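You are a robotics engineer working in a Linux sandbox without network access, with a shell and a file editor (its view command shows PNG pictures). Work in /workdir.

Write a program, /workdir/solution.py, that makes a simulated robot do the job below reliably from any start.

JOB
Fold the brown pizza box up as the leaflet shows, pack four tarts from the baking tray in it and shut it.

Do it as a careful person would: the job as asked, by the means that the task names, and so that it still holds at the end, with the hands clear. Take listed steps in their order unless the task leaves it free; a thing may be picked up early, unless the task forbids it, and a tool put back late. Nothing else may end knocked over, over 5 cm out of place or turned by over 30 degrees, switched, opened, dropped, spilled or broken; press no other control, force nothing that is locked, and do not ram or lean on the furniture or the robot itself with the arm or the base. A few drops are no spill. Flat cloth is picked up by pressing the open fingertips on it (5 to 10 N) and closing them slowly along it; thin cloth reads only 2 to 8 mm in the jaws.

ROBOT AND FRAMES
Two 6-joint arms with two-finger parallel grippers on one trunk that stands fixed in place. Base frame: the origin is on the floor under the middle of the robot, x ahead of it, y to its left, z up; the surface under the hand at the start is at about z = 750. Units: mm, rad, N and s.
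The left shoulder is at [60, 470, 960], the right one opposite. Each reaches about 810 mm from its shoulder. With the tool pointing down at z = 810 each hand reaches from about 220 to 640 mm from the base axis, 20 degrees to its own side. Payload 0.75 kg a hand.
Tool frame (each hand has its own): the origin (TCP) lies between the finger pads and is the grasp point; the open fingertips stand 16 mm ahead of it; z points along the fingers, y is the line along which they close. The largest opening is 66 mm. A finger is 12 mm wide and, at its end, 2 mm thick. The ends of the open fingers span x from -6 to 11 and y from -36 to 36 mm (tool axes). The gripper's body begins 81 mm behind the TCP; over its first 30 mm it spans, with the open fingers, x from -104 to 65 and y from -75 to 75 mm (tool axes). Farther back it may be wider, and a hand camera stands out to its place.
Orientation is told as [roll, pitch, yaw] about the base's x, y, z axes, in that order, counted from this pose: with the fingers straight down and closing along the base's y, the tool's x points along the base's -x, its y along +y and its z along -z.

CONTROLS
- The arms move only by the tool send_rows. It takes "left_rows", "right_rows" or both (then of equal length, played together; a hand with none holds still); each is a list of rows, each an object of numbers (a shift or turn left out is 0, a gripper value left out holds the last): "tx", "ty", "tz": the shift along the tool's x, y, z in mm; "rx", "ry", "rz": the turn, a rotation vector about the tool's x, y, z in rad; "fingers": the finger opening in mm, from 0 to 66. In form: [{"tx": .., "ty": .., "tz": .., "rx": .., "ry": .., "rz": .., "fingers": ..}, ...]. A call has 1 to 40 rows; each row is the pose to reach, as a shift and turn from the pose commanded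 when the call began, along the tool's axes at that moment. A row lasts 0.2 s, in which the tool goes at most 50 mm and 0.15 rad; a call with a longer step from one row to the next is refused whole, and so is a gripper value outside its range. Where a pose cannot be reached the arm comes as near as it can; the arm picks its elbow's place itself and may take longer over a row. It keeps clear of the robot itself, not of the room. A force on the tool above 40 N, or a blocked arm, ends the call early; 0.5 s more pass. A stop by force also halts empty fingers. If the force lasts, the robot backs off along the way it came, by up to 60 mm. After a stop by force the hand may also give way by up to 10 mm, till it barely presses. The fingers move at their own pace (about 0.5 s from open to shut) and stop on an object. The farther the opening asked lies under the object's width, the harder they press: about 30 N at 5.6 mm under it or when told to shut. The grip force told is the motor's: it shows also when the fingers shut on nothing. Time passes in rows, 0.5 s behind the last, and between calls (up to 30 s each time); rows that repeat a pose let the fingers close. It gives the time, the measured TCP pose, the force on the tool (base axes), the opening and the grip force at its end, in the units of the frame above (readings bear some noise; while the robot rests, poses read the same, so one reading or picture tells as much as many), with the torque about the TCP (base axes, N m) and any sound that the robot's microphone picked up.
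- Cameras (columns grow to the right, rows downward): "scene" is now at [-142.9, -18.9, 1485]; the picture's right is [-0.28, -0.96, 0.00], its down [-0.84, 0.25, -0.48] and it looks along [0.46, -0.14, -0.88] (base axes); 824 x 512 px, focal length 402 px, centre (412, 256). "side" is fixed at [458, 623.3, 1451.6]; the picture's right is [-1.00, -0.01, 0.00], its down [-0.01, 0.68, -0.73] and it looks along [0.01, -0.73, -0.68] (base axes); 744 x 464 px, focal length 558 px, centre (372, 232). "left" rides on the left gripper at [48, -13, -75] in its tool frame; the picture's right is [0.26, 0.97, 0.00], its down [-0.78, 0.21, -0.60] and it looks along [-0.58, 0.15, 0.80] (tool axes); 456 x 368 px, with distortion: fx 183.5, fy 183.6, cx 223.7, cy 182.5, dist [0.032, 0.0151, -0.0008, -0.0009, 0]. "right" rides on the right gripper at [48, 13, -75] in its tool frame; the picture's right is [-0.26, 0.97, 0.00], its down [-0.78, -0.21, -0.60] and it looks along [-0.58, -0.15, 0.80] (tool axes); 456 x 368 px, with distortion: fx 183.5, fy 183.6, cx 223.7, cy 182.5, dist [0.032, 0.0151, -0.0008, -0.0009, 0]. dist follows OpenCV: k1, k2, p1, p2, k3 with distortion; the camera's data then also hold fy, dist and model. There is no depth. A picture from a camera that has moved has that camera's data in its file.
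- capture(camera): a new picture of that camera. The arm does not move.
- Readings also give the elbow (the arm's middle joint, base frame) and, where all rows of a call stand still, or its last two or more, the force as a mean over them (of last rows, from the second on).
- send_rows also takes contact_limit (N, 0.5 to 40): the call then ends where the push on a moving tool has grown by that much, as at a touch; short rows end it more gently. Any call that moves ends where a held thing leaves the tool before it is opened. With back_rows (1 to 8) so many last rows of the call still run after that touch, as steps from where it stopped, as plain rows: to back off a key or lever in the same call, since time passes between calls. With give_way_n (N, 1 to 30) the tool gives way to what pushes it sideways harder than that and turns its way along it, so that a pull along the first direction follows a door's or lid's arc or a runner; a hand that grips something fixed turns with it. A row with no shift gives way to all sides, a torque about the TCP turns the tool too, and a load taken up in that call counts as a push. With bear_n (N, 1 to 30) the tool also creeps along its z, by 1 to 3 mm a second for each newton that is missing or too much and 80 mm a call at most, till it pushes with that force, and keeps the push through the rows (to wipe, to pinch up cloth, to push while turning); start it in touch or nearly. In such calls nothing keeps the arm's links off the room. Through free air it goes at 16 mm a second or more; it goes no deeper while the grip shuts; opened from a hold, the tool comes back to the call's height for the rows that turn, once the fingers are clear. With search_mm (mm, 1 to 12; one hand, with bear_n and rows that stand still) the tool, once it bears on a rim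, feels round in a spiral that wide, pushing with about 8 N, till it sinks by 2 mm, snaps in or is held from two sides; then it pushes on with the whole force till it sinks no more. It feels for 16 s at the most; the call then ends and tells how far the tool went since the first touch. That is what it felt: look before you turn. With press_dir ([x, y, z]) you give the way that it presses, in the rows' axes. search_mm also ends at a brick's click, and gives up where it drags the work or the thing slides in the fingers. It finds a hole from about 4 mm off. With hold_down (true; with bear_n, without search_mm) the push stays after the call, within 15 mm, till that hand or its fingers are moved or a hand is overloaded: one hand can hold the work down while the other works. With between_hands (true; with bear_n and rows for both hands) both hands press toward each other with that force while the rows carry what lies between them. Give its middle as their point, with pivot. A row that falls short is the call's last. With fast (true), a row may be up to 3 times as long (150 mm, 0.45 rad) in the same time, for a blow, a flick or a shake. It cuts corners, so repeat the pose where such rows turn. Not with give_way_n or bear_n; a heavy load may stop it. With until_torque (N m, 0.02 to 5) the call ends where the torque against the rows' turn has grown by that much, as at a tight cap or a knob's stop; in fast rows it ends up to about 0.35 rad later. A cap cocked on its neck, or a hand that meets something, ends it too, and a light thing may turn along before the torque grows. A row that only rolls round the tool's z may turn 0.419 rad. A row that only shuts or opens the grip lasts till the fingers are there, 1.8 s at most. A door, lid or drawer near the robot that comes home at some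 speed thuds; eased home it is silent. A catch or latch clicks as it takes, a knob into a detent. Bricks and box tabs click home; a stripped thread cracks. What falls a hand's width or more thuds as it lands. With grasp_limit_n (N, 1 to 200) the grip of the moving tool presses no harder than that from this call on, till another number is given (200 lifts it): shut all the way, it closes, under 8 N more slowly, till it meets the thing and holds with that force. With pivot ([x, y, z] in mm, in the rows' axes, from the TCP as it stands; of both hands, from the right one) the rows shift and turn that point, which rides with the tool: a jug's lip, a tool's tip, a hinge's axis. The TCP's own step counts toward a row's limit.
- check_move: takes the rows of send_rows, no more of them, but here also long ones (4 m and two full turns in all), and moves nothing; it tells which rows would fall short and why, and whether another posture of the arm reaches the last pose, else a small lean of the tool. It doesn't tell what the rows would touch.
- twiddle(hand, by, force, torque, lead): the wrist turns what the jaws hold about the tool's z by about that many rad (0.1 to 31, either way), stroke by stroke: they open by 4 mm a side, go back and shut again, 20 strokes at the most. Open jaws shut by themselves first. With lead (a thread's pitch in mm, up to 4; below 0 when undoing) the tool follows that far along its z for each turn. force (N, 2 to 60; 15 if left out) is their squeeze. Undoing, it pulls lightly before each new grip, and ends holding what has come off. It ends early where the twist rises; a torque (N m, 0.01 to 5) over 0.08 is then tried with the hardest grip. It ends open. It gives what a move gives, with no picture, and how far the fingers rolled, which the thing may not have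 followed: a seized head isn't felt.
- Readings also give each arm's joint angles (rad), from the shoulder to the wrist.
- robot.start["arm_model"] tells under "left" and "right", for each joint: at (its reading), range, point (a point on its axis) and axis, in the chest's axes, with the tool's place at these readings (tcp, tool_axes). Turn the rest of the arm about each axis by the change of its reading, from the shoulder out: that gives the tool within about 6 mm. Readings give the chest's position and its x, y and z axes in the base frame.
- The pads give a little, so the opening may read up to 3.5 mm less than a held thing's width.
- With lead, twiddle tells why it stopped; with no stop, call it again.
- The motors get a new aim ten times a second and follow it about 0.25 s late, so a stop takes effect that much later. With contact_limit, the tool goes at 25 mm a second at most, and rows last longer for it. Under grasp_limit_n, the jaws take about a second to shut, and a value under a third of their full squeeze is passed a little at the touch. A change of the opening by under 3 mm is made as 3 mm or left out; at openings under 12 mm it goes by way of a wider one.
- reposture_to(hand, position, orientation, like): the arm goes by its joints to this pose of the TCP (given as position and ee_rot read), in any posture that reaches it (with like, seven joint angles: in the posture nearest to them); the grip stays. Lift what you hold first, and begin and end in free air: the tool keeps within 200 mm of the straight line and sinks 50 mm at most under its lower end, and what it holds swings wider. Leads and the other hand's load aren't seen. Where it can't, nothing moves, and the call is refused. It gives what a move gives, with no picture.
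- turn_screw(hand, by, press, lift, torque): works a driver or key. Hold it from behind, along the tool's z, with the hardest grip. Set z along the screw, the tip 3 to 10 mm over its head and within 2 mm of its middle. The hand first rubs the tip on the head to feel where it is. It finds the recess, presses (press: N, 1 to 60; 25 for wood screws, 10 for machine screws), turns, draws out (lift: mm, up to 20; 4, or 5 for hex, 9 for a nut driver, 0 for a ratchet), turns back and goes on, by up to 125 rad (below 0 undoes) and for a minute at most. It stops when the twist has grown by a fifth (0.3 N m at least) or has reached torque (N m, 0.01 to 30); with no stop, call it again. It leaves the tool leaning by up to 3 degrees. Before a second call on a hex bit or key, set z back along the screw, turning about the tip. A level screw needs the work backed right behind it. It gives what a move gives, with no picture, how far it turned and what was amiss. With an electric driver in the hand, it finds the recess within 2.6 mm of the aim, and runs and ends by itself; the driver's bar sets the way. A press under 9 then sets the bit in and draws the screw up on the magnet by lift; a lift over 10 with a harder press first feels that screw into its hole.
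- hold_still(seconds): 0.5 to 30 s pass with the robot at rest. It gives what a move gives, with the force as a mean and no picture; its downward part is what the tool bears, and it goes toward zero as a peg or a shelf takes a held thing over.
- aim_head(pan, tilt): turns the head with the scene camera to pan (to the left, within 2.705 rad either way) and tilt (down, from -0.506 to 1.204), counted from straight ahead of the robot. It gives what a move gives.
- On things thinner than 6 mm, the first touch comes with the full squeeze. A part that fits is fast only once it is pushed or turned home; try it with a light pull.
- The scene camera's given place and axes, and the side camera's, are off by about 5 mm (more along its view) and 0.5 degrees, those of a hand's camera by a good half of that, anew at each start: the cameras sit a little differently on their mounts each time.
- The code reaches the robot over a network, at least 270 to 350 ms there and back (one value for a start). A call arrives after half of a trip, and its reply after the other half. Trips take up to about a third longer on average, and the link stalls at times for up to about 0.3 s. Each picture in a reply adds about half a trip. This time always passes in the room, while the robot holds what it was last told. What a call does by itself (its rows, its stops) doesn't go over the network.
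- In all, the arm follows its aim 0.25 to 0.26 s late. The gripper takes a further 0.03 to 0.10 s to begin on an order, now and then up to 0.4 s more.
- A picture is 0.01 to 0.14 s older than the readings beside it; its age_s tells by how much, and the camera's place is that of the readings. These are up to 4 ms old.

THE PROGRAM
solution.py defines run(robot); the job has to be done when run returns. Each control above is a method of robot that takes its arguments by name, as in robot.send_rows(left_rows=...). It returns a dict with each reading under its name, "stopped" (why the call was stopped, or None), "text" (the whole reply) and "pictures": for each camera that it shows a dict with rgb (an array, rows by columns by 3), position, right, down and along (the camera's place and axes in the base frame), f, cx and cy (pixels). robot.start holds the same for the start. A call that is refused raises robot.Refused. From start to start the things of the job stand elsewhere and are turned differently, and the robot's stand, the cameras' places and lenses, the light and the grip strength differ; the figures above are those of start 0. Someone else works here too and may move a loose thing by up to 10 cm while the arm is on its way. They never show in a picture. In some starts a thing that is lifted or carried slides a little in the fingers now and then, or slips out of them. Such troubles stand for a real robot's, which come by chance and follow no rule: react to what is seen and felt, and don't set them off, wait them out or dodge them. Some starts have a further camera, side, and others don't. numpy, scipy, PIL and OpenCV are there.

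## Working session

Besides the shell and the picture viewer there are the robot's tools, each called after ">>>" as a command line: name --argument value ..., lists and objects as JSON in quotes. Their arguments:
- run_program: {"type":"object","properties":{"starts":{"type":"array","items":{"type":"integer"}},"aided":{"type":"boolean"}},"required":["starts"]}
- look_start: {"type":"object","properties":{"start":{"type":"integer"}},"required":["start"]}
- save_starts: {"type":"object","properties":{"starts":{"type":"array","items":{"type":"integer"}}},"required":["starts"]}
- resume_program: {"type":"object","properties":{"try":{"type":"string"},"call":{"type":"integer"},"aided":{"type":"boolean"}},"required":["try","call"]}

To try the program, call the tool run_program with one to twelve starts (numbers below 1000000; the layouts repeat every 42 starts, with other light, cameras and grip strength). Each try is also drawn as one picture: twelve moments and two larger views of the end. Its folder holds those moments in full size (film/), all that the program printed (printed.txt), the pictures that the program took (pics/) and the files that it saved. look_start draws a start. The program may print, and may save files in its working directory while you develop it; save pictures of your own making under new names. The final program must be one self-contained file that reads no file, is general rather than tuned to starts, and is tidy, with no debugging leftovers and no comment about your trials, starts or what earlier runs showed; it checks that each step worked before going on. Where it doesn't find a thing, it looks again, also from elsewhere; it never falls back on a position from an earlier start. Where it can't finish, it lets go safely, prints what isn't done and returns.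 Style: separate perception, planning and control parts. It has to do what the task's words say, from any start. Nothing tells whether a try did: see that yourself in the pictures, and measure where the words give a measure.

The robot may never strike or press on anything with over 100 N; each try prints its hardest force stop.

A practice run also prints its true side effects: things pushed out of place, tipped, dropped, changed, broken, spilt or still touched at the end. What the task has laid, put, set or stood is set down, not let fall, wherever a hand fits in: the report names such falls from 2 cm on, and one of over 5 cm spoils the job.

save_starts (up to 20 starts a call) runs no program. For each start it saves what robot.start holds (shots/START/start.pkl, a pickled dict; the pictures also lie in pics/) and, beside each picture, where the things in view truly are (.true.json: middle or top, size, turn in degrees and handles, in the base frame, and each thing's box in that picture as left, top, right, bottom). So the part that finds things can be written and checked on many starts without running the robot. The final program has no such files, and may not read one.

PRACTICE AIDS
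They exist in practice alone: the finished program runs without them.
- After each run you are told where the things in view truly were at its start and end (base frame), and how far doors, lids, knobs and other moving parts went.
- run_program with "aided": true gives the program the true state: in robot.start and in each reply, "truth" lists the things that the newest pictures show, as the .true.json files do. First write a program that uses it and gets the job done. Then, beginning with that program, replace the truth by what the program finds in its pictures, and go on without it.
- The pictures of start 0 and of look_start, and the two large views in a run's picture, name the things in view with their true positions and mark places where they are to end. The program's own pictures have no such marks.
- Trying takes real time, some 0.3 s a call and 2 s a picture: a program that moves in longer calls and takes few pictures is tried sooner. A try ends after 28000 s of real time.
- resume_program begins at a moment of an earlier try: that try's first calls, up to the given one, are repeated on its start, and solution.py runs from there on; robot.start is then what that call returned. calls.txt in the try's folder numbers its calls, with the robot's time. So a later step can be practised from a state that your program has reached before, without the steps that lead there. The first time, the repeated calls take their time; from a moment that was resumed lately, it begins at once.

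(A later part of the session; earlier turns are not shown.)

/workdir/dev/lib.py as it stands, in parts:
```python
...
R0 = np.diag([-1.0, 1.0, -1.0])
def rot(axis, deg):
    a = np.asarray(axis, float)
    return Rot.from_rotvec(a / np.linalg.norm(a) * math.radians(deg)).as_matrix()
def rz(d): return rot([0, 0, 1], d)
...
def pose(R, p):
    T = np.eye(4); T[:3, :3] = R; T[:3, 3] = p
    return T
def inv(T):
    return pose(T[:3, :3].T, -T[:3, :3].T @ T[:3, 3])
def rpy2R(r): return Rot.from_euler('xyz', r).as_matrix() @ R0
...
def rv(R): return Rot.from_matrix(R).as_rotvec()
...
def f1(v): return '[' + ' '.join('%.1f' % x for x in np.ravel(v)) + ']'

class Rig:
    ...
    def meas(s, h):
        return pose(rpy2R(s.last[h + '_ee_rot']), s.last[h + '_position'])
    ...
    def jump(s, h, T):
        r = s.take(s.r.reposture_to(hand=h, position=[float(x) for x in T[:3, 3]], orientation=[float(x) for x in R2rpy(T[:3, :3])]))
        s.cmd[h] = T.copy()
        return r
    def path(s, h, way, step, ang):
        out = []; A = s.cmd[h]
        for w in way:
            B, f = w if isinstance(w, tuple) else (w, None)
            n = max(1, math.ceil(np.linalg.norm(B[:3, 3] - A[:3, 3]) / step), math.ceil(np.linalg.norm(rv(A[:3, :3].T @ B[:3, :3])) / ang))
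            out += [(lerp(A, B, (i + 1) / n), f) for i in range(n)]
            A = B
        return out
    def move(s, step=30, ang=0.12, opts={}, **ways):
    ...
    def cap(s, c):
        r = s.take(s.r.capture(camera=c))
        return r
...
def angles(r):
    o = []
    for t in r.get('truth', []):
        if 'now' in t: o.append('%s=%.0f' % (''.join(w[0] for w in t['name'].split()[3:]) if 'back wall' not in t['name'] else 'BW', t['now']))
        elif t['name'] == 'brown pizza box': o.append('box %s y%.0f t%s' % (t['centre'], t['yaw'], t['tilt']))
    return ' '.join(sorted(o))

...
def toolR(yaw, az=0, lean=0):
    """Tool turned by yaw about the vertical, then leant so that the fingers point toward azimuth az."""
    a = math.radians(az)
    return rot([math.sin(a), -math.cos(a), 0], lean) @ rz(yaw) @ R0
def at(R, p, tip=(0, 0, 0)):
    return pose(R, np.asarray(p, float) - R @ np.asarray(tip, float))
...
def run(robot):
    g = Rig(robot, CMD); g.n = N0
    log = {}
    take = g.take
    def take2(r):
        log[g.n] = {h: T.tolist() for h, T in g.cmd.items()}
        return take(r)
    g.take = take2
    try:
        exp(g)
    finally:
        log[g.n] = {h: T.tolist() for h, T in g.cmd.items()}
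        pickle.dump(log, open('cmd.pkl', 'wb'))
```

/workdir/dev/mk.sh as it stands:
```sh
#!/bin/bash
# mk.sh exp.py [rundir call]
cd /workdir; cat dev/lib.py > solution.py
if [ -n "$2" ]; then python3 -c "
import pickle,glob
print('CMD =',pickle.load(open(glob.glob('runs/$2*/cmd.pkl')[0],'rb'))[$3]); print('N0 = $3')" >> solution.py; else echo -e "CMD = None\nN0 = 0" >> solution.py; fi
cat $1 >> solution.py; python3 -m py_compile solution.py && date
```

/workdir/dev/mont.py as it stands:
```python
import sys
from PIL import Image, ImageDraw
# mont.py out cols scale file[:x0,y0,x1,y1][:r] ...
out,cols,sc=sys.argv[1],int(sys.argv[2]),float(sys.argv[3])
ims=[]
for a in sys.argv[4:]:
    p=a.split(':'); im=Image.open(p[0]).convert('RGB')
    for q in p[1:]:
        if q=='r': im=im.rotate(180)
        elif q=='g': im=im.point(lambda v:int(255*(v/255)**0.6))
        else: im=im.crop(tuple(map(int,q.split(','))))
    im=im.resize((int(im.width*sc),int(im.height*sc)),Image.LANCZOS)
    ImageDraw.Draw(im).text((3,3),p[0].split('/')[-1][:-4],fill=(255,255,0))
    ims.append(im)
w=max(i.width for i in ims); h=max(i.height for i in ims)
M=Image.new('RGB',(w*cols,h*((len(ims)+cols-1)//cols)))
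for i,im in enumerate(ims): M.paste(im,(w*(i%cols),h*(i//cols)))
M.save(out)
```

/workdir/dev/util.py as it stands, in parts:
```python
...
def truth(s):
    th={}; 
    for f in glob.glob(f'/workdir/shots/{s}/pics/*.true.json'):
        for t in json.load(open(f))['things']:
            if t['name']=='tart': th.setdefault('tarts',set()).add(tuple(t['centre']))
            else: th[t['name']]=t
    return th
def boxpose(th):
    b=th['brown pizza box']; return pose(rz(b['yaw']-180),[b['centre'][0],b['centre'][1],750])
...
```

View /workdir/v/m.png

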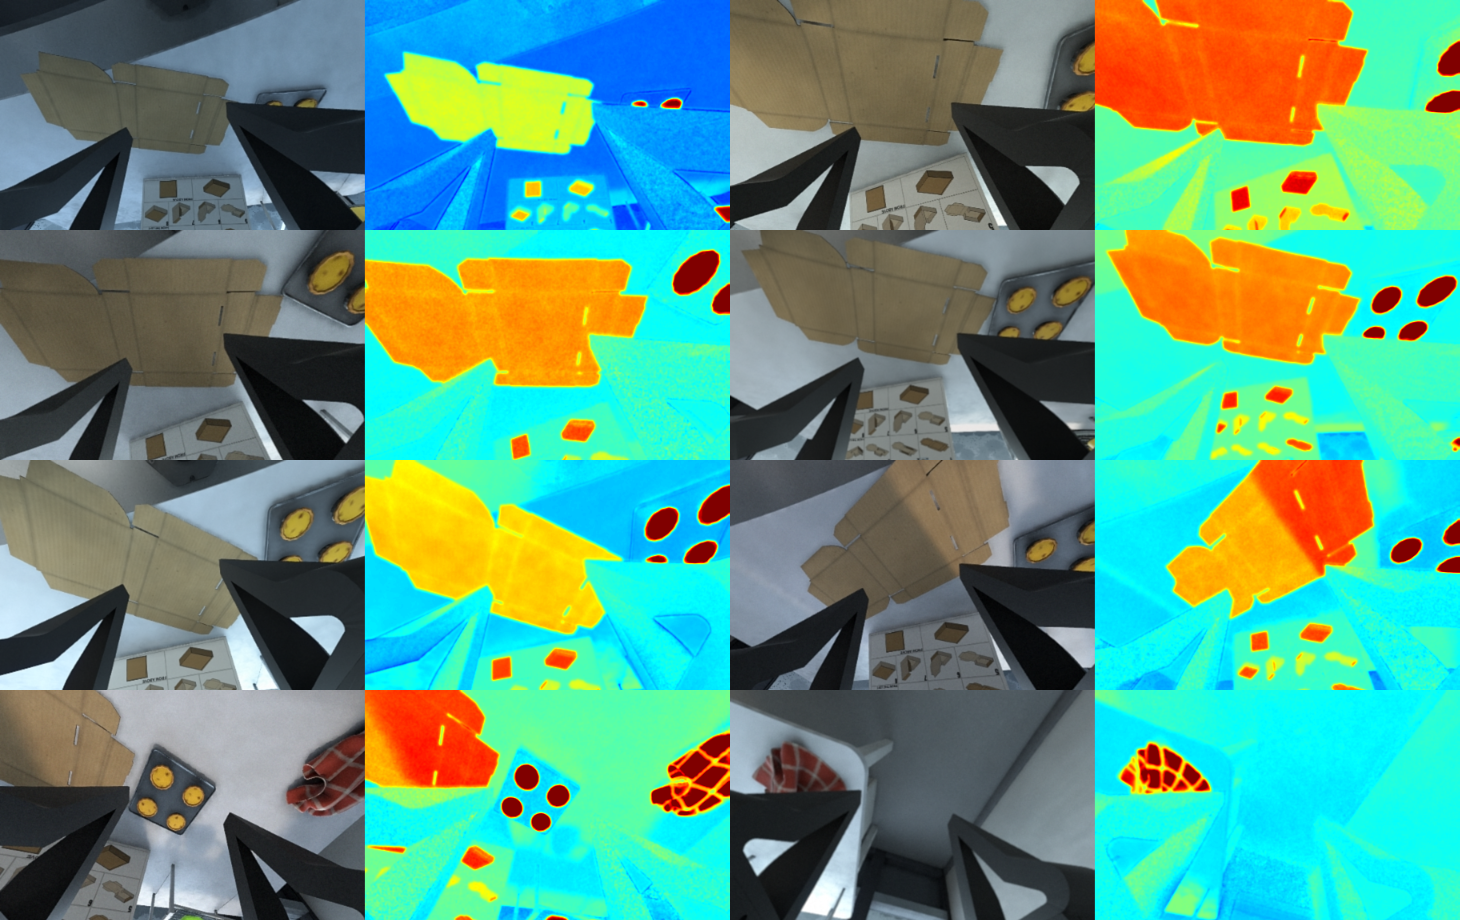

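```bash
cd /workdir; cat > dev/vis.py <<'E'
# ---- box model
CARD = 2.8
def _mirror(poly): return [(-x, y) for x, y in poly[::-1]]
def _whole(half): return half + _mirror(half)
def _panels():
    P = {'base': (None, None, None, _whole([(86.5, -91.5), (86.5, 91.5)]))}
    P['front'] = ('base', (0, 91.5), (1, 0), _whole([(86.5, 91.5), (86.5, 139.5)]))
    P['top'] = ('front', (0, 139.5), (1, 0), _whole([(82.5, 139.5), (82.5, 146.4)]))
    P['inner'] = ('top', (0, 146.4), (1, 0), _whole([(82.5, 146.4), (82.5, 191.5), (64, 191.5), (62, 194), (31, 194), (29, 191.5)]))
    P['back'] = ('base', (0, -91.5), (-1, 0), _whole([(86.5, -139.5), (86.5, -91.5)]))
    P['lid'] = ('back', (0, -139.5), (-1, 0), _whole([(82, -312), (82, -139.5)]))
    P['flap'] = ('lid', (0, -312), (-1, 0), _whole([(66, -350), (77, -312)]))
    for s, n in ((1, 'far'), (-1, 'near')):
        m = (lambda q: q) if s > 0 else _mirror
        P['side_' + n] = ('base', (86.5 * s, 0), (0, -s), m([(86.5, -88), (134.5, -88), (134.5, 88), (86.5, 88)]))
        P['fear_' + n] = ('side_' + n, (0, 88), (1, 0), m([(89.5, 88), (133, 88), (133, 128), (120, 146.5), (89.5, 146.5)]))
        P['bear_' + n] = ('side_' + n, (0, -88), (-1, 0), m([(89.5, -142), (120, -142), (133, -124), (133, -88), (89.5, -88)]))
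        P['wing_' + n] = ('lid', (82 * s, 0), (0, -s), m([(82, -303), (121, -291), (121, -187), (109, -168), (95, -153), (82, -147)]))
    return P
PANELS = _panels()
NAMES = list(PANELS)
def panel_frames(folds):
    """For each panel, the map from the flat blank's coordinates to the box frame."""
    F = {}
    for n, (parent, p, a, _) in PANELS.items():
        if parent is None:
            F[n] = np.eye(4); continue
        c = np.array([p[0], p[1], CARD / 2]); R = rot([a[0], a[1], 0], folds.get(n, 0.0))
        F[n] = F[parent] @ pose(R, c - R @ c)
    return F
def apply(T, P): return np.asarray(P, float) @ T[:3, :3].T + T[:3, 3]
SLOTS = [[(s * 47 - 18, 82), (s * 47 - 18, 87), (s * 47 + 18, 87), (s * 47 + 18, 82)] for s in (1, -1)]
def _edge_samples(gap=5.0):
    out = []
    for i, n in enumerate(NAMES):
        for poly in [PANELS[n][3]] + (SLOTS if n == 'base' else []):
            poly = np.array(poly, float)
            for a, b in zip(poly, np.roll(poly, -1, 0)):
                L = np.linalg.norm(b - a)
                if L < 4.5: continue
                k = max(1, int(L / gap)); t = (b - a) / L
                for u in (np.arange(k) + 0.5) / k:
                    out.append((i, *(a + u * (b - a)), *t))
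    return np.array(out)
EDGES = _edge_samples()
def inside(poly, q):
    poly = np.asarray(poly, float); a = poly; b = np.roll(poly, -1, 0)
    x, y = q[:, :1], q[:, 1:2]
    with np.errstate(all='ignore'):
        hit = ((a[:, 1] > y) != (b[:, 1] > y)) & (x < a[:, 0] + (y - a[:, 1]) * (b[:, 0] - a[:, 0]) / (b[:, 1] - a[:, 1]))
    return hit.sum(1) % 2 == 1
def ray_hits(F, eye, pts):
    """Per panel and point: where the ray from eye through the point meets the panel (1 at the point, inf if never)."""
    out = np.full((len(NAMES), len(pts)), np.inf)
    for i, n in enumerate(NAMES):
        Fi = inv(F[n]); e = apply(Fi, eye); d = apply(Fi, pts) - e
        with np.errstate(all='ignore'):
            t = (CARD / 2 - e[2]) / d[:, 2]
        q = e + t[:, None] * d
        ok = (t > 0) & inside(PANELS[n][3], q)
        if n == 'base':
            for s in SLOTS: ok &= ~inside(s, q)
        out[i, ok] = t[ok]
    return out

class View:
    def __init__(s, pic):
        s.rgb = pic['rgb']
        U, _, V = np.linalg.svd(np.array([pic['right'], pic['down'], pic['along']], float).T)
        s.T = pose(U @ V, pic['position'])
        s.f = np.array([pic['f'], pic.get('fy', pic['f'])]); s.c = np.array([pic['cx'], pic['cy']]) - 0.5
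        s.dist = np.array(pic.get('dist', np.zeros(5)), float)
        s.img = cv2.GaussianBlur(s.rgb.astype(np.float32), (0, 0), 0.6)
    def project(s, P):
        z = np.maximum(P[..., 2], 1e-3); x = P[..., 0] / z; y = P[..., 1] / z
        k1, k2, p1, p2, k3 = s.dist; r2 = np.minimum(x * x + y * y, 9); k = 1 + r2 * (k1 + r2 * (k2 + r2 * k3))
        return np.stack([x * k + 2 * p1 * x * y + p2 * (r2 + 2 * x * x), y * k + p1 * (r2 + 2 * y * y) + 2 * p2 * x * y], -1) * s.f + s.c
    def rays(s, uv):
        K = np.array([[s.f[0], 0, s.c[0]], [0, s.f[1], s.c[1]], [0, 0, 1]])
        q = cv2.undistortPointsIter(np.asarray(uv, float).reshape(-1, 1, 2), K, s.dist, None, None, (3, 30, 1e-6)).reshape(-1, 2)
        return np.c_[q, np.ones(len(q))]
    def sample(s, uv):
        uv = uv.astype(np.float32)
        return cv2.remap(s.img, uv[..., 0], uv[..., 1], cv2.INTER_LINEAR, borderMode=cv2.BORDER_CONSTANT)
def warmth(c): return (c[..., 0] - c[..., 2]) / (c[..., 0] + c[..., 2] + 30)

def outline(view, C, F, gapless=1.5):
    """Edge samples that stand against something other than card; C maps the box frame to the camera's."""
    idx = EDGES[:, 0].astype(int); M = np.array([F[n] for n in NAMES])[idx]
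    loc = np.c_[EDGES[:, 1:3], np.full(len(idx), CARD / 2)]
    P = np.einsum('nij,nj->ni', M[:, :3, :3], loc) + M[:, :3, 3]
    tan = np.einsum('nij,nj->ni', M[:, :3, :2], EDGES[:, 3:5]); nor = M[:, :3, 2]
    eye = inv(C)[:3, 3]; ray = P - eye; dist = np.linalg.norm(ray, axis=1)
    out = np.cross(tan, ray); out /= np.linalg.norm(out, axis=1)[:, None] + 1e-9
    lean = np.sum(out * np.cross(tan, nor), 1)
    out *= np.sign(lean)[:, None]
    face = np.sign(np.sum(out * nor, 1)) * CARD / 2
    loc[:, 2] += face; Q = P + nor * face[:, None]
    hits = ray_hits(F, eye, P); hits[idx, np.arange(len(idx))] = np.inf
    seen = hits.min(0) > 1 - 2.5 / dist
    px = dist / view.f[0]
    free = np.ones(len(idx), bool)
    for k in (gapless, gapless + 2):
        free &= np.isinf(ray_hits(F, eye, Q + out * (k * px)[:, None]).min(0))
    Pc = apply(C, Q); uv = view.project(Pc)
    d = view.project(apply(C, Q + tan)) - uv
    n = np.c_[d[:, 1], -d[:, 0]]; length = np.linalg.norm(n, axis=1); n /= length[:, None] + 1e-9
    n *= np.sign(np.sum(n * (view.project(apply(C, Q + out)) - uv), 1))[:, None]
    h, w = view.rgb.shape[:2]
    ok = seen & (Pc[:, 2] > 20) & (uv > 3).all(1) & (uv < [w - 4, h - 4]).all(1) & (length * px > 0.25)
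    return idx, loc, uv, n, ok & free, ok & ~free

def find_edges(view, uv, n, reach):
    """Offsets along n at which card gives way to a paler, colder ground, and whether one was found."""
    t = np.arange(-reach - 3, reach + 3.01, 0.5)
    prof = view.sample(uv[:, None] + n[:, None] * t[None, :, None])
    box = cv2.blur(prof, (3, 1))
    a, b = box[:, 1:-11], box[:, 11:-1]; tt = t[6:-6]
    step = warmth(a) - warmth(b)
    good = (b.sum(-1) > 0.8 * a.sum(-1)) & (a.sum(-1) > 40) & (a[..., 2] > 0.35 * a[..., 0])
    score = np.where(good, step, 0) * (1 - 0.4 * (tt / reach) ** 2)
    j = score.argmax(1); r = np.arange(len(j))
    A, B = a[r, j], b[r, j]
    win = prof[r[:, None], j[:, None] + 6 + np.arange(-5, 6)]
    mix = np.einsum('nkc,nc->nk', win - B[:, None], A - B) / (np.sum((A - B) ** 2, 1)[:, None] + 1e-6)
    off = tt[j] - 2.75 + 0.5 * np.clip(mix, 0, 1).sum(1)
    return off, score[r, j] > 0.07

def twist(x): return pose(Rot.from_rotvec(np.radians(x[3:6])).as_matrix(), x[:3])
def fit_box(view, C0, folds, sigma, pivot, loose={}, reaches=(24, 16, 10, 6, 4, 3, 3)):
    """Adjust the camera-from-box map (about pivot, in the camera's axes) and the loose folds to the picture."""
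    keys = list(loose); sig = np.r_[sigma, [loose[k] for k in keys]]
    x = np.zeros(len(sig))
    def state(x):
        f = dict(folds); f.update({k: folds.get(k, 0) + v for k, v in zip(keys, x[6:])})
        return pivot @ twist(x) @ inv(pivot) @ C0, f
    for reach in reaches:
        C, f = state(x)
        idx, loc, uv, n, ok, _ = outline(view, C, panel_frames(f))
        idx, loc, uv, n = idx[ok], loc[ok], uv[ok], n[ok]
        if len(idx) < 8: return C, f, dict(n=0, rms=9, share=0, cov=np.diag(sig ** 2))
        off, found = find_edges(view, uv, n, reach)
        def proj(x):
            C, f = state(x); F = panel_frames(f); M = np.array([C @ F[k] for k in NAMES])[idx]
            return np.sum((view.project(np.einsum('nij,nj->ni', M[:, :3, :3], loc) + M[:, :3, 3]) - uv) * n, 1)
        J = np.array([proj(x + 0.05 * e) / 0.05 for e in np.eye(len(x))]).T
        dx = np.zeros(len(x)); scale = max(0.8, reach / 4)
        for _ in range(6):
            res = off - J @ dx
            w = found / (1 + (res / scale) ** 2) ** 2 / (scale ** 2 * 3)
            H = J.T @ (J * w[:, None]) + np.diag(sig ** -2.0)
            dx = np.linalg.solve(H, J.T @ (w * off) - x / sig ** 2)
        x = x + dx
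    C, f = state(x); fits = found & (np.abs(res) < 1.5)
    return C, f, dict(n=int(fits.sum()), share=fits.sum() / max(1, found.sum()), rms=float(np.sqrt(np.mean(res[fits] ** 2))) if fits.any() else 9, cov=np.linalg.inv(H), pts=(idx, loc, uv, n, off, found, res))
def draw(view, C, folds, k=2, base=None):
    im = cv2.resize(view.rgb, None, fx=k, fy=k, interpolation=cv2.INTER_CUBIC) if base is None else base
    idx, loc, uv, n, sil, inn = outline(view, C, panel_frames(folds))
    for m, c in ((sil, (255, 0, 0)), (inn, (0, 0, 255))):
        for u in uv[m]: cv2.circle(im, tuple(np.int32(np.round(((u + 0.5) * k - 0.5) * 4))), 4, c, -1, cv2.LINE_AA, 2)
    return im
E
cat >> dev/util.py <<'E'
exec(open('/workdir/dev/vis.py').read())
E
cat > dev/t1.py <<'E'
import sys; sys.path.insert(0,'dev')
from util import *
import time
ims=[]
for s in range(20):
    d=pickle.load(open(f'shots/{s}/start.pkl','rb')); B=boxpose(truth(s))
    for h in ('right',):
        v=View(d['pictures'][h]); T=pose(rpy2R(d[h+'_ee_rot']),d[h+'_position'])
        M=inv(v.T)@T
        t0=time.time()
        C,f,q=fit_box(v,inv(v.T)@B,{},[8,8,8,4,4,4],M)
        Tt=B@inv(C)@M
        print(s,h,q['n'],'%.2f %.2f'%(q['share'],q['rms']),'dpos',f1(Tt[:3,3]-T[:3,3]),'drot',f1(np.degrees(rv(Tt[:3,:3]@T[:3,:3].T))),'sd',f1(np.sqrt(np.diag(q['cov']))),'mount',f1(inv(M)[:3,3]))
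        if s in(2,4,10,7): ims.append(draw(v,C,f,1.6)[:420])
print(time.time()-t0)
Image.fromarray(np.vstack([np.hstack(ims[:2]),np.hstack(ims[2:])])).save('v/m.png')
E
python3 dev/t1.py
```

```text
0 right 273 0.99 0.43 dpos [-1.7 5.8 -4.9] drot [0.3 -5.1 -0.9] sd [1.6 2.1 1.4 0.3 0.2 0.1] mount [46.8 13.0 -73.6]
1 right 162 0.94 0.37 dpos [0.2 -4.1 2.5] drot [-0.5 -1.6 -4.3] sd [2.7 2.0 1.7 0.3 0.5 0.2] mount [47.0 13.6 -73.2]
2 right 162 0.96 0.42 dpos [1.5 1.4 -1.9] drot [-1.4 -1.9 3.3] sd [1.5 1.3 0.8 0.2 0.3 0.1] mount [48.0 13.7 -73.5]
3 right 265 1.00 0.34 dpos [-3.4 0.4 -1.6] drot [2.8 0.2 -1.8] sd [1.6 2.5 2.1 0.3 0.3 0.2] mount [47.8 13.8 -73.4]
4 right 229 0.98 0.43 dpos [-0.8 -2.3 -1.9] drot [0.5 1.2 -6.9] sd [1.1 1.2 0.7 0.2 0.2 0.1] mount [49.4 13.4 -73.5]
5 right 29 0.71 0.77 dpos [-1.9 1.9 6.0] drot [-2.2 0.0 0.0] sd [7.4 7.4 3.1 0.9 1.3 0.4] mount [48.3 14.0 -73.2]
6 right 305 0.99 0.44 dpos [-3.7 -2.8 -1.4] drot [-0.5 -1.0 -0.1] sd [1.9 1.7 0.9 0.2 0.3 0.1] mount [47.1 11.8 -73.5]
7 right 222 0.96 0.39 dpos [-4.1 8.0 -2.0] drot [2.5 -0.4 0.8] sd [1.8 1.3 1.4 0.2 0.3 0.1] mount [49.5 13.1 -73.4]
8 right 248 0.96 0.42 dpos [0.5 -5.8 -2.8] drot [-2.0 -1.0 2.9] sd [1.8 1.2 0.9 0.2 0.3 0.1] mount [48.6 12.1 -73.6]
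9 right 250 0.98 0.42 dpos [1.9 -8.1 -0.5] drot [-0.0 0.4 3.2] sd [2.5 1.8 1.1 0.2 0.4 0.1] mount [48.1 13.9 -73.9]
10 right 232 0.99 0.39 dpos [4.8 -5.2 -0.8] drot [-3.6 -2.6 -1.6] sd [2.5 1.8 1.0 0.2 0.4 0.1] mount [48.6 12.0 -73.8]
11 right 181 0.97 0.44 dpos [-5.9 1.2 2.0] drot [2.2 -0.6 0.0] sd [1.6 2.0 1.4 0.4 0.4 0.2] mount [47.0 11.5 -73.2]
12 right 196 0.99 0.40 dpos [-0.8 -4.8 1.4] drot [-1.1 1.0 -0.0] sd [2.3 1.6 0.4 0.2 0.4 0.1] mount [48.2 14.0 -73.8]
13 right 253 0.93 0.37 dpos [-3.2 3.4 0.4] drot [2.6 -3.3 0.2] sd [1.8 1.9 1.3 0.3 0.3 0.1] mount [47.6 13.9 -73.7]
14 right 265 1.00 0.35 dpos [5.9 -4.3 -3.6] drot [-2.2 -0.2 3.9] sd [2.6 1.5 1.2 0.2 0.4 0.1] mount [47.3 12.2 -73.9]
15 right 146 0.97 0.45 dpos [3.3 -0.8 -2.2] drot [-0.6 -1.3 2.0] sd [1.7 2.0 1.1 0.3 0.4 0.1] mount [49.2 12.4 -73.9]
16 right 244 0.96 0.40 dpos [-2.4 1.2 -4.4] drot [4.1 -0.7 0.4] sd [2.2 1.2 1.0 0.2 0.4 0.1] mount [47.9 11.7 -73.5]
17 right 223 1.00 0.42 dpos [2.0 -2.7 3.2] drot [-2.5 -2.7 4.1] sd [2.6 1.9 0.5 0.2 0.4 0.1] mount [48.6 13.8 -73.7]
18 right 245 0.98 0.39 dpos [3.2 -2.5 2.9] drot [-0.3 -0.7 2.1] sd [1.4 2.1 1.7 0.3 0.3 0.1] mount [48.8 12.0 -73.7]
19 right 280 0.96 0.38 dpos [1.8 -0.1 -2.3] drot [-0.9 -3.1 -3.6] sd [1.6 1.9 1.1 0.2 0.3 0.1] mount [49.5 12.3 -73.1]
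0.06645512580871582
```

View /workdir/v/m.png

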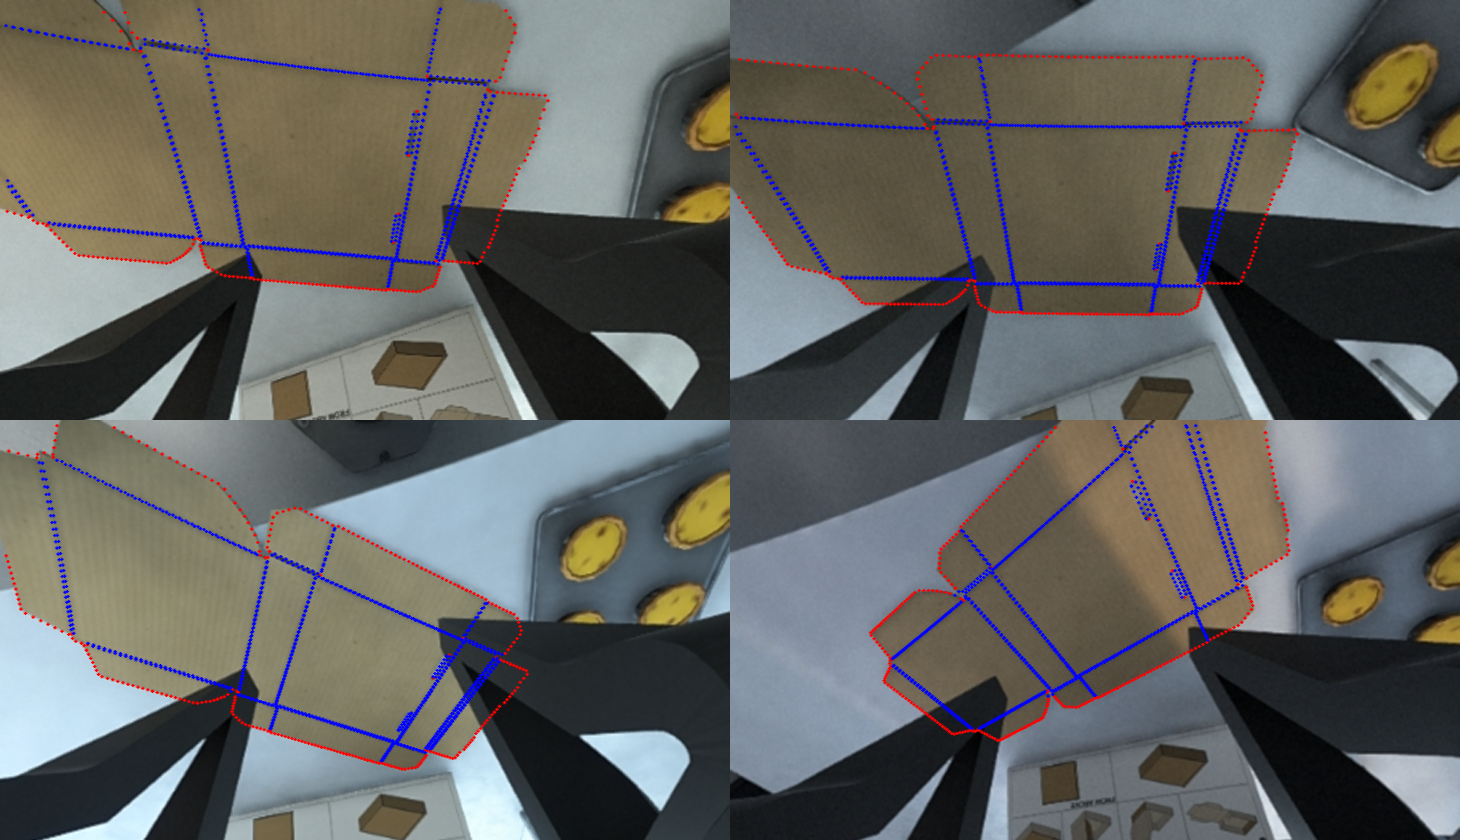

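```bash
cd /workdir; sed -i 's/b.sum(-1) > 0.8 \* a.sum(-1)/b.sum(-1) > 0.62 * a.sum(-1)/' dev/vis.py
python3 - <<'E'
s=open('/workdir/dev/lib.py').read()
s=s.replace("""    log = {}
    take = g.take
    def take2(r):
        log[g.n] = {h: T.tolist() for h, T in g.cmd.items()}
        return take(r)""","""    log = {}; reads = {}
    take = g.take
    def take2(r):
        log[g.n] = {h: T.tolist() for h, T in g.cmd.items()}
        reads[g.n + 1] = r
        return take(r)""").replace("""        pickle.dump(log, open('cmd.pkl', 'wb'))""","""        pickle.dump(log, open('cmd.pkl', 'wb')); pickle.dump(reads, open('reads.pkl', 'wb'))
class Hand:
    \"\"\"Moves in true poses: D takes the read pose to the true one.\"\"\"
    def __init__(s, g, h): s.g = g; s.h = h; s.D = np.eye(4); s.bias = np.eye(4)
    def true(s): return s.g.meas(s.h) @ s.D
    def aim(s, T):
        T = T @ inv(s.D)
        return pose(s.bias[:3, :3] @ T[:3, :3], T[:3, 3] + s.bias[:3, 3])
    def go(s, *way, **kw):
        return s.g.move(**{s.h: [(s.aim(w[0]), w[1]) if isinstance(w, tuple) else s.aim(w) for w in way]}, **kw)
    def settle(s, T, n=3, tol=1.2):
        for i in range(n):
            M = s.true(); e = T[:3, 3] - M[:3, 3]; R = T[:3, :3] @ M[:3, :3].T
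            if np.linalg.norm(e) < tol and np.linalg.norm(rv(R)) < 0.015: break
            s.bias = pose(R @ s.bias[:3, :3], s.bias[:3, 3] + e); s.go(T)
    def look(s, B, folds={}, loose={}):
        r = s.g.cap(s.h); v = View(r['pictures'][s.h]); T = s.g.meas(s.h); M = inv(v.T) @ T
        C, f, q = fit_box(v, M @ inv(T @ s.D) @ B, folds, [8, 8, 8, 4, 4, 4], M, loose)
        if q['n'] > 40: s.D = inv(T) @ B @ inv(C) @ M
        print(s.g.n, 'look', s.h, q['n'], '%.2f' % q['share'], 'D', f1(s.D[:3, 3]), f1(np.degrees(rv(s.D[:3, :3]))), 'sd', f1(np.sqrt(np.diag(q['cov']))))
        return r
    def tell(s, tag, B, tip=(0, 0, 16)):
        T = inv(B) @ s.true(); L = s.g.last
        print(s.g.n, tag, 'tip', f1(apply(T, tip)), 'z', f1(np.degrees(np.arcsin(T[:2, 2]))), 'F', f1(B[:3, :3].T @ L[s.h + '_force']), 'w', L[s.h + '_width'], 'g', L[s.h + '_grasp_force'])""")
open('/workdir/dev/lib.py','w').write(s)
E
sed -i 's#cat dev/lib.py > solution.py#cat dev/lib.py dev/vis.py > solution.py#' dev/mk.sh
cat > dev/e4.py <<'E'
def exp(g):
    B = pose(rz(-16), [375, -146, 750])
    R = Hand(g, 'right'); L = Hand(g, 'left')
    g.jump('left', pose(R0, [350, 300, 1000])); g.jump('right', B @ at(toolR(0), [0, -60, 200]))
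    for p, yaw, az, lean in (((-20, -100, 150), 0, 180, 15), ((0, -220, 120), 30, 90, 0), ((0, -120, 120), 90, 90, 0), ((0, -100, 100), 90, 0, 35), ((0, -100, 100), 90, 180, 35),
                         ((0, -100, 140), 90, -90, 25), ((50, -120, 130), 160, 0, 0), ((0, -100, 120), 90, 90, 20), ((-30, 0, 150), 0, 90, 30), ((0, 30, 130), -70, 90, 15), ((-20, -100, 150), 0, 180, 15)):
        T = B @ at(toolR(yaw, az, lean), p)
        if reach('right', T) > 590: print('skip', p); continue
        R.go(T); R.look(B)
    R.go(B @ at(toolR(60), [0, -300, 200]))
    for p, yaw, az, lean in (((0, 140, 140), -60, -90, 0), ((0, 100, 120), -90, -90, 25), ((-30, 60, 140), 0, -90, 35), ((0, 140, 130), -150, -90, 10)):
        T = B @ at(toolR(yaw, az, lean), p)
        if reach('left', T) > 590: print('skip', p); continue
        L.go(T); L.look(B)
    L.go(pose(R0, [350, 300, 1000]))
    pin = lambda z, roll, w, x=-74.5: B @ at(toolR(90, 180, roll), [x, 0, z], (0, -w / 2, 16))
    R.go(pin(40, -2.5, 66)); R.look(B); R.go(pin(15, -2.5, 66)); R.settle(pin(15, -2.5, 66)); R.look(B); R.settle(pin(15, -2.5, 66))
    R.tell('hover', B, (0, -33, 16))
    R.go(pin(-4, -2.5, 66), step=5); R.tell('down', B, (0, -33, 16)); print(angles(g.cap('right')))
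    for roll, w in ((-2.5, 56), (6, 56), (15, 56), (25, 53), (35, 50), (45, 46)):
        R.go((pin(-4, roll, w), w), ang=0.05); R.tell('roll%d' % roll, B, (0, -w / 2, 16)); print(angles(g.cap('right')))
E
dev/mk.sh dev/e4.py
```

```text
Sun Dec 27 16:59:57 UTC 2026
```

>>> run_program --starts '[2]' --aided true

```text
start 2: the program ran to its end; ended at 89 s after 56 calls; force stops 0; side effects: tart box is still touched; picture: runs/005_start2/film.png
truly, at the start (base frame, mm): brown pizza box middle [375.0, -146.0, 751.0], turned 164.0 degrees; tart middle [459.0, 284.0, 764.0], turned 160.0 degrees; brown pizza box inside top [374.0, -148.0, 753.0], turned 164.0 degrees; tart middle [390.0, 187.0, 764.0], turned 10.0 degrees; tart middle [376.0, 270.0, 764.0], turned 110.0 degrees; tart middle [473.0, 201.0, 764.0], turned 60.0 degrees; brown pizza box right side middle [268.0, -115.0, 751.0], turned to 0.0 degrees (shut 90.0, open 0.0); brown pizza box front wall middle [407.0, -35.0, 751.0], turned to -0.0 degrees (shut 90.0, open 0.0); brown pizza box right front ear middle [301.0, -2.0, 751.0], turned to -0.0 degrees (shut 90.0, open 0.0); brown pizza box wall top middle [415.0, -9.0, 751.0], turned to -0.0 degrees (shut 90.0, open 0.0); brown pizza box inner wall middle [422.0, 17.0, 751.0], turned to 0.0 degrees (shut 90.0, open 0.0); brown pizza box back wall middle [342.0, -257.0, 751.0], turned to -0.0 degrees (shut 90.0, open 0.0); brown pizza box left side middle [481.0, -177.0, 751.0], turned to 0.0 degrees (shut 90.0, open 0.0); brown pizza box right back ear middle [236.0, -226.0, 751.0], turned to 0.0 degrees (shut 90.0, open 0.0); brown pizza box left front ear middle [514.0, -64.0, 751.0], turned to -0.0 degrees (shut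 90.0, open 0.0); baking tray middle [424.0, 236.0, 754.0], turned 10.0 degrees
truly, at the end (base frame, mm): brown pizza box middle [377.0, -149.0, 751.0], turned 163.0 degrees; tart middle [459.0, 284.0, 764.0], turned 160.0 degrees; brown pizza box inside top [377.0, -150.0, 753.0], turned 163.0 degrees; tart middle [390.0, 187.0, 764.0], turned 10.0 degrees; tart middle [376.0, 270.0, 764.0], turned 110.0 degrees; tart middle [473.0, 201.0, 764.0], turned 60.0 degrees; brown pizza box right side middle [271.0, -117.0, 752.0], turned to 0.1 degrees (shut 90.0, open 0.0); brown pizza box right front ear middle [305.0, -5.0, 752.0], turned to 0.0 degrees (shut 90.0, open 0.0); brown pizza box right back ear middle [239.0, -228.0, 752.0], turned to 0.0 degrees (shut 90.0, open 0.0); brown pizza box front wall middle [410.0, -38.0, 752.0], turned to 0.0 degrees (shut 90.0, open 0.0); brown pizza box back wall middle [344.0, -260.0, 751.0], turned to 0.0 degrees (shut 90.0, open 0.0); brown pizza box wall top middle [418.0, -11.0, 752.0], turned to -0.0 degrees (shut 90.0, open 0.0); brown pizza box inner wall middle [426.0, 14.0, 752.0], turned to -0.0 degrees (shut 90.0, open 0.0); brown pizza box left side middle [483.0, -180.0, 752.0], turned to -0.0 degrees (shut 90.0, open 0.0); brown pizza box left front ear middle [517.0, -67.0, 752.0], turned to 0.0 degrees (shut 90.0, open 0.0); brown pizza box left back ear middle [450.0, -290.0, 752.0], turned to 0.0 degrees (shut 90.0, open 0.0)
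truly, parts that move: brown pizza box right side turns from 90 (shut) to 0 (open) degrees: 0 at the start, 0 to 0.1 on the way, 0.1 at the end; brown pizza box front wall turns from 90 (shut) to 0 (open) degrees: -0 at the start, -0 to -0 on the way, 0 at the end; brown pizza box right front ear turns from 90 (shut) to 0 (open) degrees: -0 at the start, -0 to -0 on the way, 0 at the end; brown pizza box wall top turns from 90 (shut) to 0 (open) degrees: -0 at the start, -0 to -0 on the way, -0 at the end; brown pizza box inner wall turns from 90 (shut) to 0 (open) degrees: 0 at the start, 0 to 0 on the way, -0 at the end; brown pizza box back wall turns from 90 (shut) to 0 (open) degrees: -0 at the start, -0 to -0 on the way, 0 at the end; brown pizza box left side turns from 90 (shut) to 0 (open) degrees: 0 at the start, 0 to 0 on the way, -0 at the end; brown pizza box right back ear turns from 90 (shut) to 0 (open) degrees: 0 at the start, 0 to 0 on the way, 0 at the end
92 D [-2.9 -0.1 2.5] [1.6 -0.3 -4.6] sd [1.1 1.5 0.5 0.5 0.3 0.3]
8 look right 139 0.85 D [-0.7 1.8 0.9] [1.8 1.4 -4.2] sd [0.5 1.1 0.5 0.3 0.1 0.1]
10 look right 110 0.93 D [-7.6 0.2 1.0] [1.4 -0.8 -4.7] sd [3.0 2.3 4.6 0.4 1.1 0.4]
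12 look right 146 0.93 D [4.5 1.4 1.5] [1.3 2.6 -3.2] sd [0.9 0.8 0.6 0.2 0.1 0.1]
14 look right 137 0.85 D [-1.1 1.7 -0.6] [3.0 1.2 -2.9] sd [0.4 0.9 0.4 0.2 0.1 0.1]
16 look right 138 0.91 D [1.2 1.2 -0.8] [-1.1 2.2 -4.3] sd [1.2 0.7 1.0 0.2 0.4 0.1]
18 look right 131 0.97 D [-2.9 5.4 1.8] [0.3 1.7 -4.9] sd [0.7 1.5 0.3 0.4 0.2 0.2]
20 look right 107 0.89 D [0.2 0.8 1.4] [0.6 0.3 -5.2] sd [3.1 3.2 1.9 0.6 0.8 0.4]
22 look right 212 0.93 D [-1.5 2.9 0.6] [-0.8 -1.0 -4.6] sd [0.4 0.9 0.3 0.2 0.1 0.1]
24 look right 150 0.93 D [-3.4 -0.3 0.6] [1.4 -1.3 -4.0] sd [1.5 0.8 1.0 0.1 0.5 0.2]
skip (0, 140, 140)
27 look left 206 0.90 D [-3.6 1.1 6.2] [0.6 -1.2 -0.1] sd [0.3 1.0 0.3 0.2 0.1 0.1]
29 look left 148 0.95 D [-5.5 1.4 6.9] [1.3 0.0 -0.1] sd [0.9 0.6 0.5 0.1 0.2 0.2]
31 look left 198 0.97 D [-5.6 0.2 7.3] [-0.5 -1.3 0.3] sd [0.9 0.5 0.4 0.1 0.2 0.1]
34 look right 100 0.99 D [0.4 2.6 0.6] [1.8 0.4 -4.4] sd [2.7 0.4 1.8 0.3 0.6 0.2]
39 look right 100 0.99 D [2.3 2.9 -0.7] [1.4 0.5 -4.8] sd [1.9 0.3 1.5 0.2 0.4 0.2]
42 hover tip [-74.4 2.8 16.5] z [2.6 0.3] F [-0.9 0.9 -0.5] w 65.9 g 0.0
43 down tip [-73.3 7.2 5.7] z [2.9 1.4] F [-0.3 -0.8 1.9] w 65.9 g 0.0
BW=-0 box [375.0, -146.0, 751.0] y164 t0 fw=-0 iw=0 lfe=-0 ls=0 rbe=0 rfe=-0 rlw=0 rs=0 wt=-0
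45 roll-2 tip [-76.1 7.2 5.3] z [2.8 1.6] F [-1.0 0.5 0.5] w 56.2 g 0.0
BW=-0 box [380.0, -149.0, 752.0] y163 t0 fw=0 iw=-0 lfe=0 ls=0 rbe=0 rfe=0 rlw=-0 rs=-0 wt=-0
47 roll6 tip [-76.3 6.0 5.4] z [-5.3 1.3] F [-1.9 -2.2 3.5] w 56.2 g 0.1
BW=0 box [379.0, -149.0, 751.0] y163 t0 fw=0 iw=-0 lfe=0 ls=0 rbe=0 rfe=0 rlw=0 rs=0 wt=-0
49 roll15 tip [-75.7 7.3 6.7] z [-14.2 1.3] F [-1.4 -2.1 6.5] w 55.8 g 0.2
BW=0 box [379.0, -149.0, 751.0] y163 t0 fw=0 iw=-0 lfe=0 ls=0 rbe=0 rfe=0 rlw=0 rs=0 wt=-0
51 roll25 tip [-75.3 8.7 8.0] z [-24.7 1.4] F [-1.4 -2.2 8.0] w 52.3 g 0.1
BW=0 box [379.0, -149.0, 751.0] y163 t0 fw=0 iw=-0 lfe=0 ls=-0 rbe=0 rfe=0 rlw=0 rs=0 wt=-0
53 roll35 tip [-75.4 9.2 9.3] z [-34.4 1.3] F [-1.1 -1.7 7.0] w 48.8 g 0.2
BW=0 box [378.0, -149.0, 751.0] y163 t0 fw=0 iw=-0 lbe=0 lfe=0 ls=-0 rbe=0 rfe=0 rs=0 wt=-0
55 roll45 tip [-74.9 9.8 10.3] z [-44.7 1.2] F [-0.4 -1.6 10.3] w 44.5 g 0.1
BW=0 box [377.0, -149.0, 751.0] y163 t0 fw=0 iw=-0 lbe=0 lfe=0 ls=-0 rbe=0 rfe=0 rs=0 wt=-0
```

```bash
cd /workdir; R=runs/005_start2; P=$R/pics; python3 dev/mont.py v/m.png 4 0.8 $(ls $P/*.png | tail -8 | sed 's/$/:g/'); python3 - <<'E'
import pickle
r=pickle.load(open('runs/005_start2/reads.pkl','rb')); c=pickle.load(open('runs/005_start2/cmd.pkl','rb'))
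import numpy as np
for n in (35,36,37,38,40,41,42,43,45,47,49,51,53,55):
    if 'right_position' in r[n]: print(n, r[n]['right_position'], np.array(c[n]['right'])[:3,3].round(1), r[n]['right_force'])
E
```

```text
35 [272.4, -117.2, 778.3] [ 273.6 -116.7  780.2] [1.2, 0.4, -0.5]
36 [273.5, -117.2, 776.8] [ 274.8 -116.2  782.1] [0.1, 1.6, 0.5]
37 [273.8, -118.5, 776.5] [ 274.9 -115.7  785.5] [0.7, 2.5, -0.4]
38 [273.1, -119.0, 776.4] [ 274.8 -113.9  789.2] [1.9, 2.0, -1.8]
40 [273.1, -117.5, 777.2] [ 277.1 -108.3  790.4] [-0.8, -1.0, -1.3]
41 [275.7, -113.7, 780.4] [ 278.6 -105.9  792.2] [-0.5, -1.4, -0.6]
42 [275.3, -112.8, 780.4] [ 277.5 -107.3  790.7] [-0.6, 1.1, -0.5]
43 [277.4, -109.1, 769.5] [ 277.5 -107.3  771.7] [-0.5, -0.7, 1.9]
45 [279.5, -109.7, 769.3] [ 282.3 -108.7  771.9] [-0.8, 0.7, 0.5]
47 [281.1, -111.5, 772.9] [ 284.5 -109.4  775.6] [-2.4, -1.6, 3.5]
49 [284.9, -111.3, 777.6] [ 287.5 -110.2  779. ] [-1.9, -1.6, 6.5]
51 [291.0, -111.6, 781.7] [ 292.6 -111.7  781.5] [-1.9, -1.7, 8.0]
53 [296.3, -112.6, 784.3] [ 298.  -113.2  782.9] [-1.5, -1.3, 7.0]
55 [302.7, -113.9, 785.2] [ 303.7 -114.8  782.7] [-0.8, -1.4, 10.3]
```

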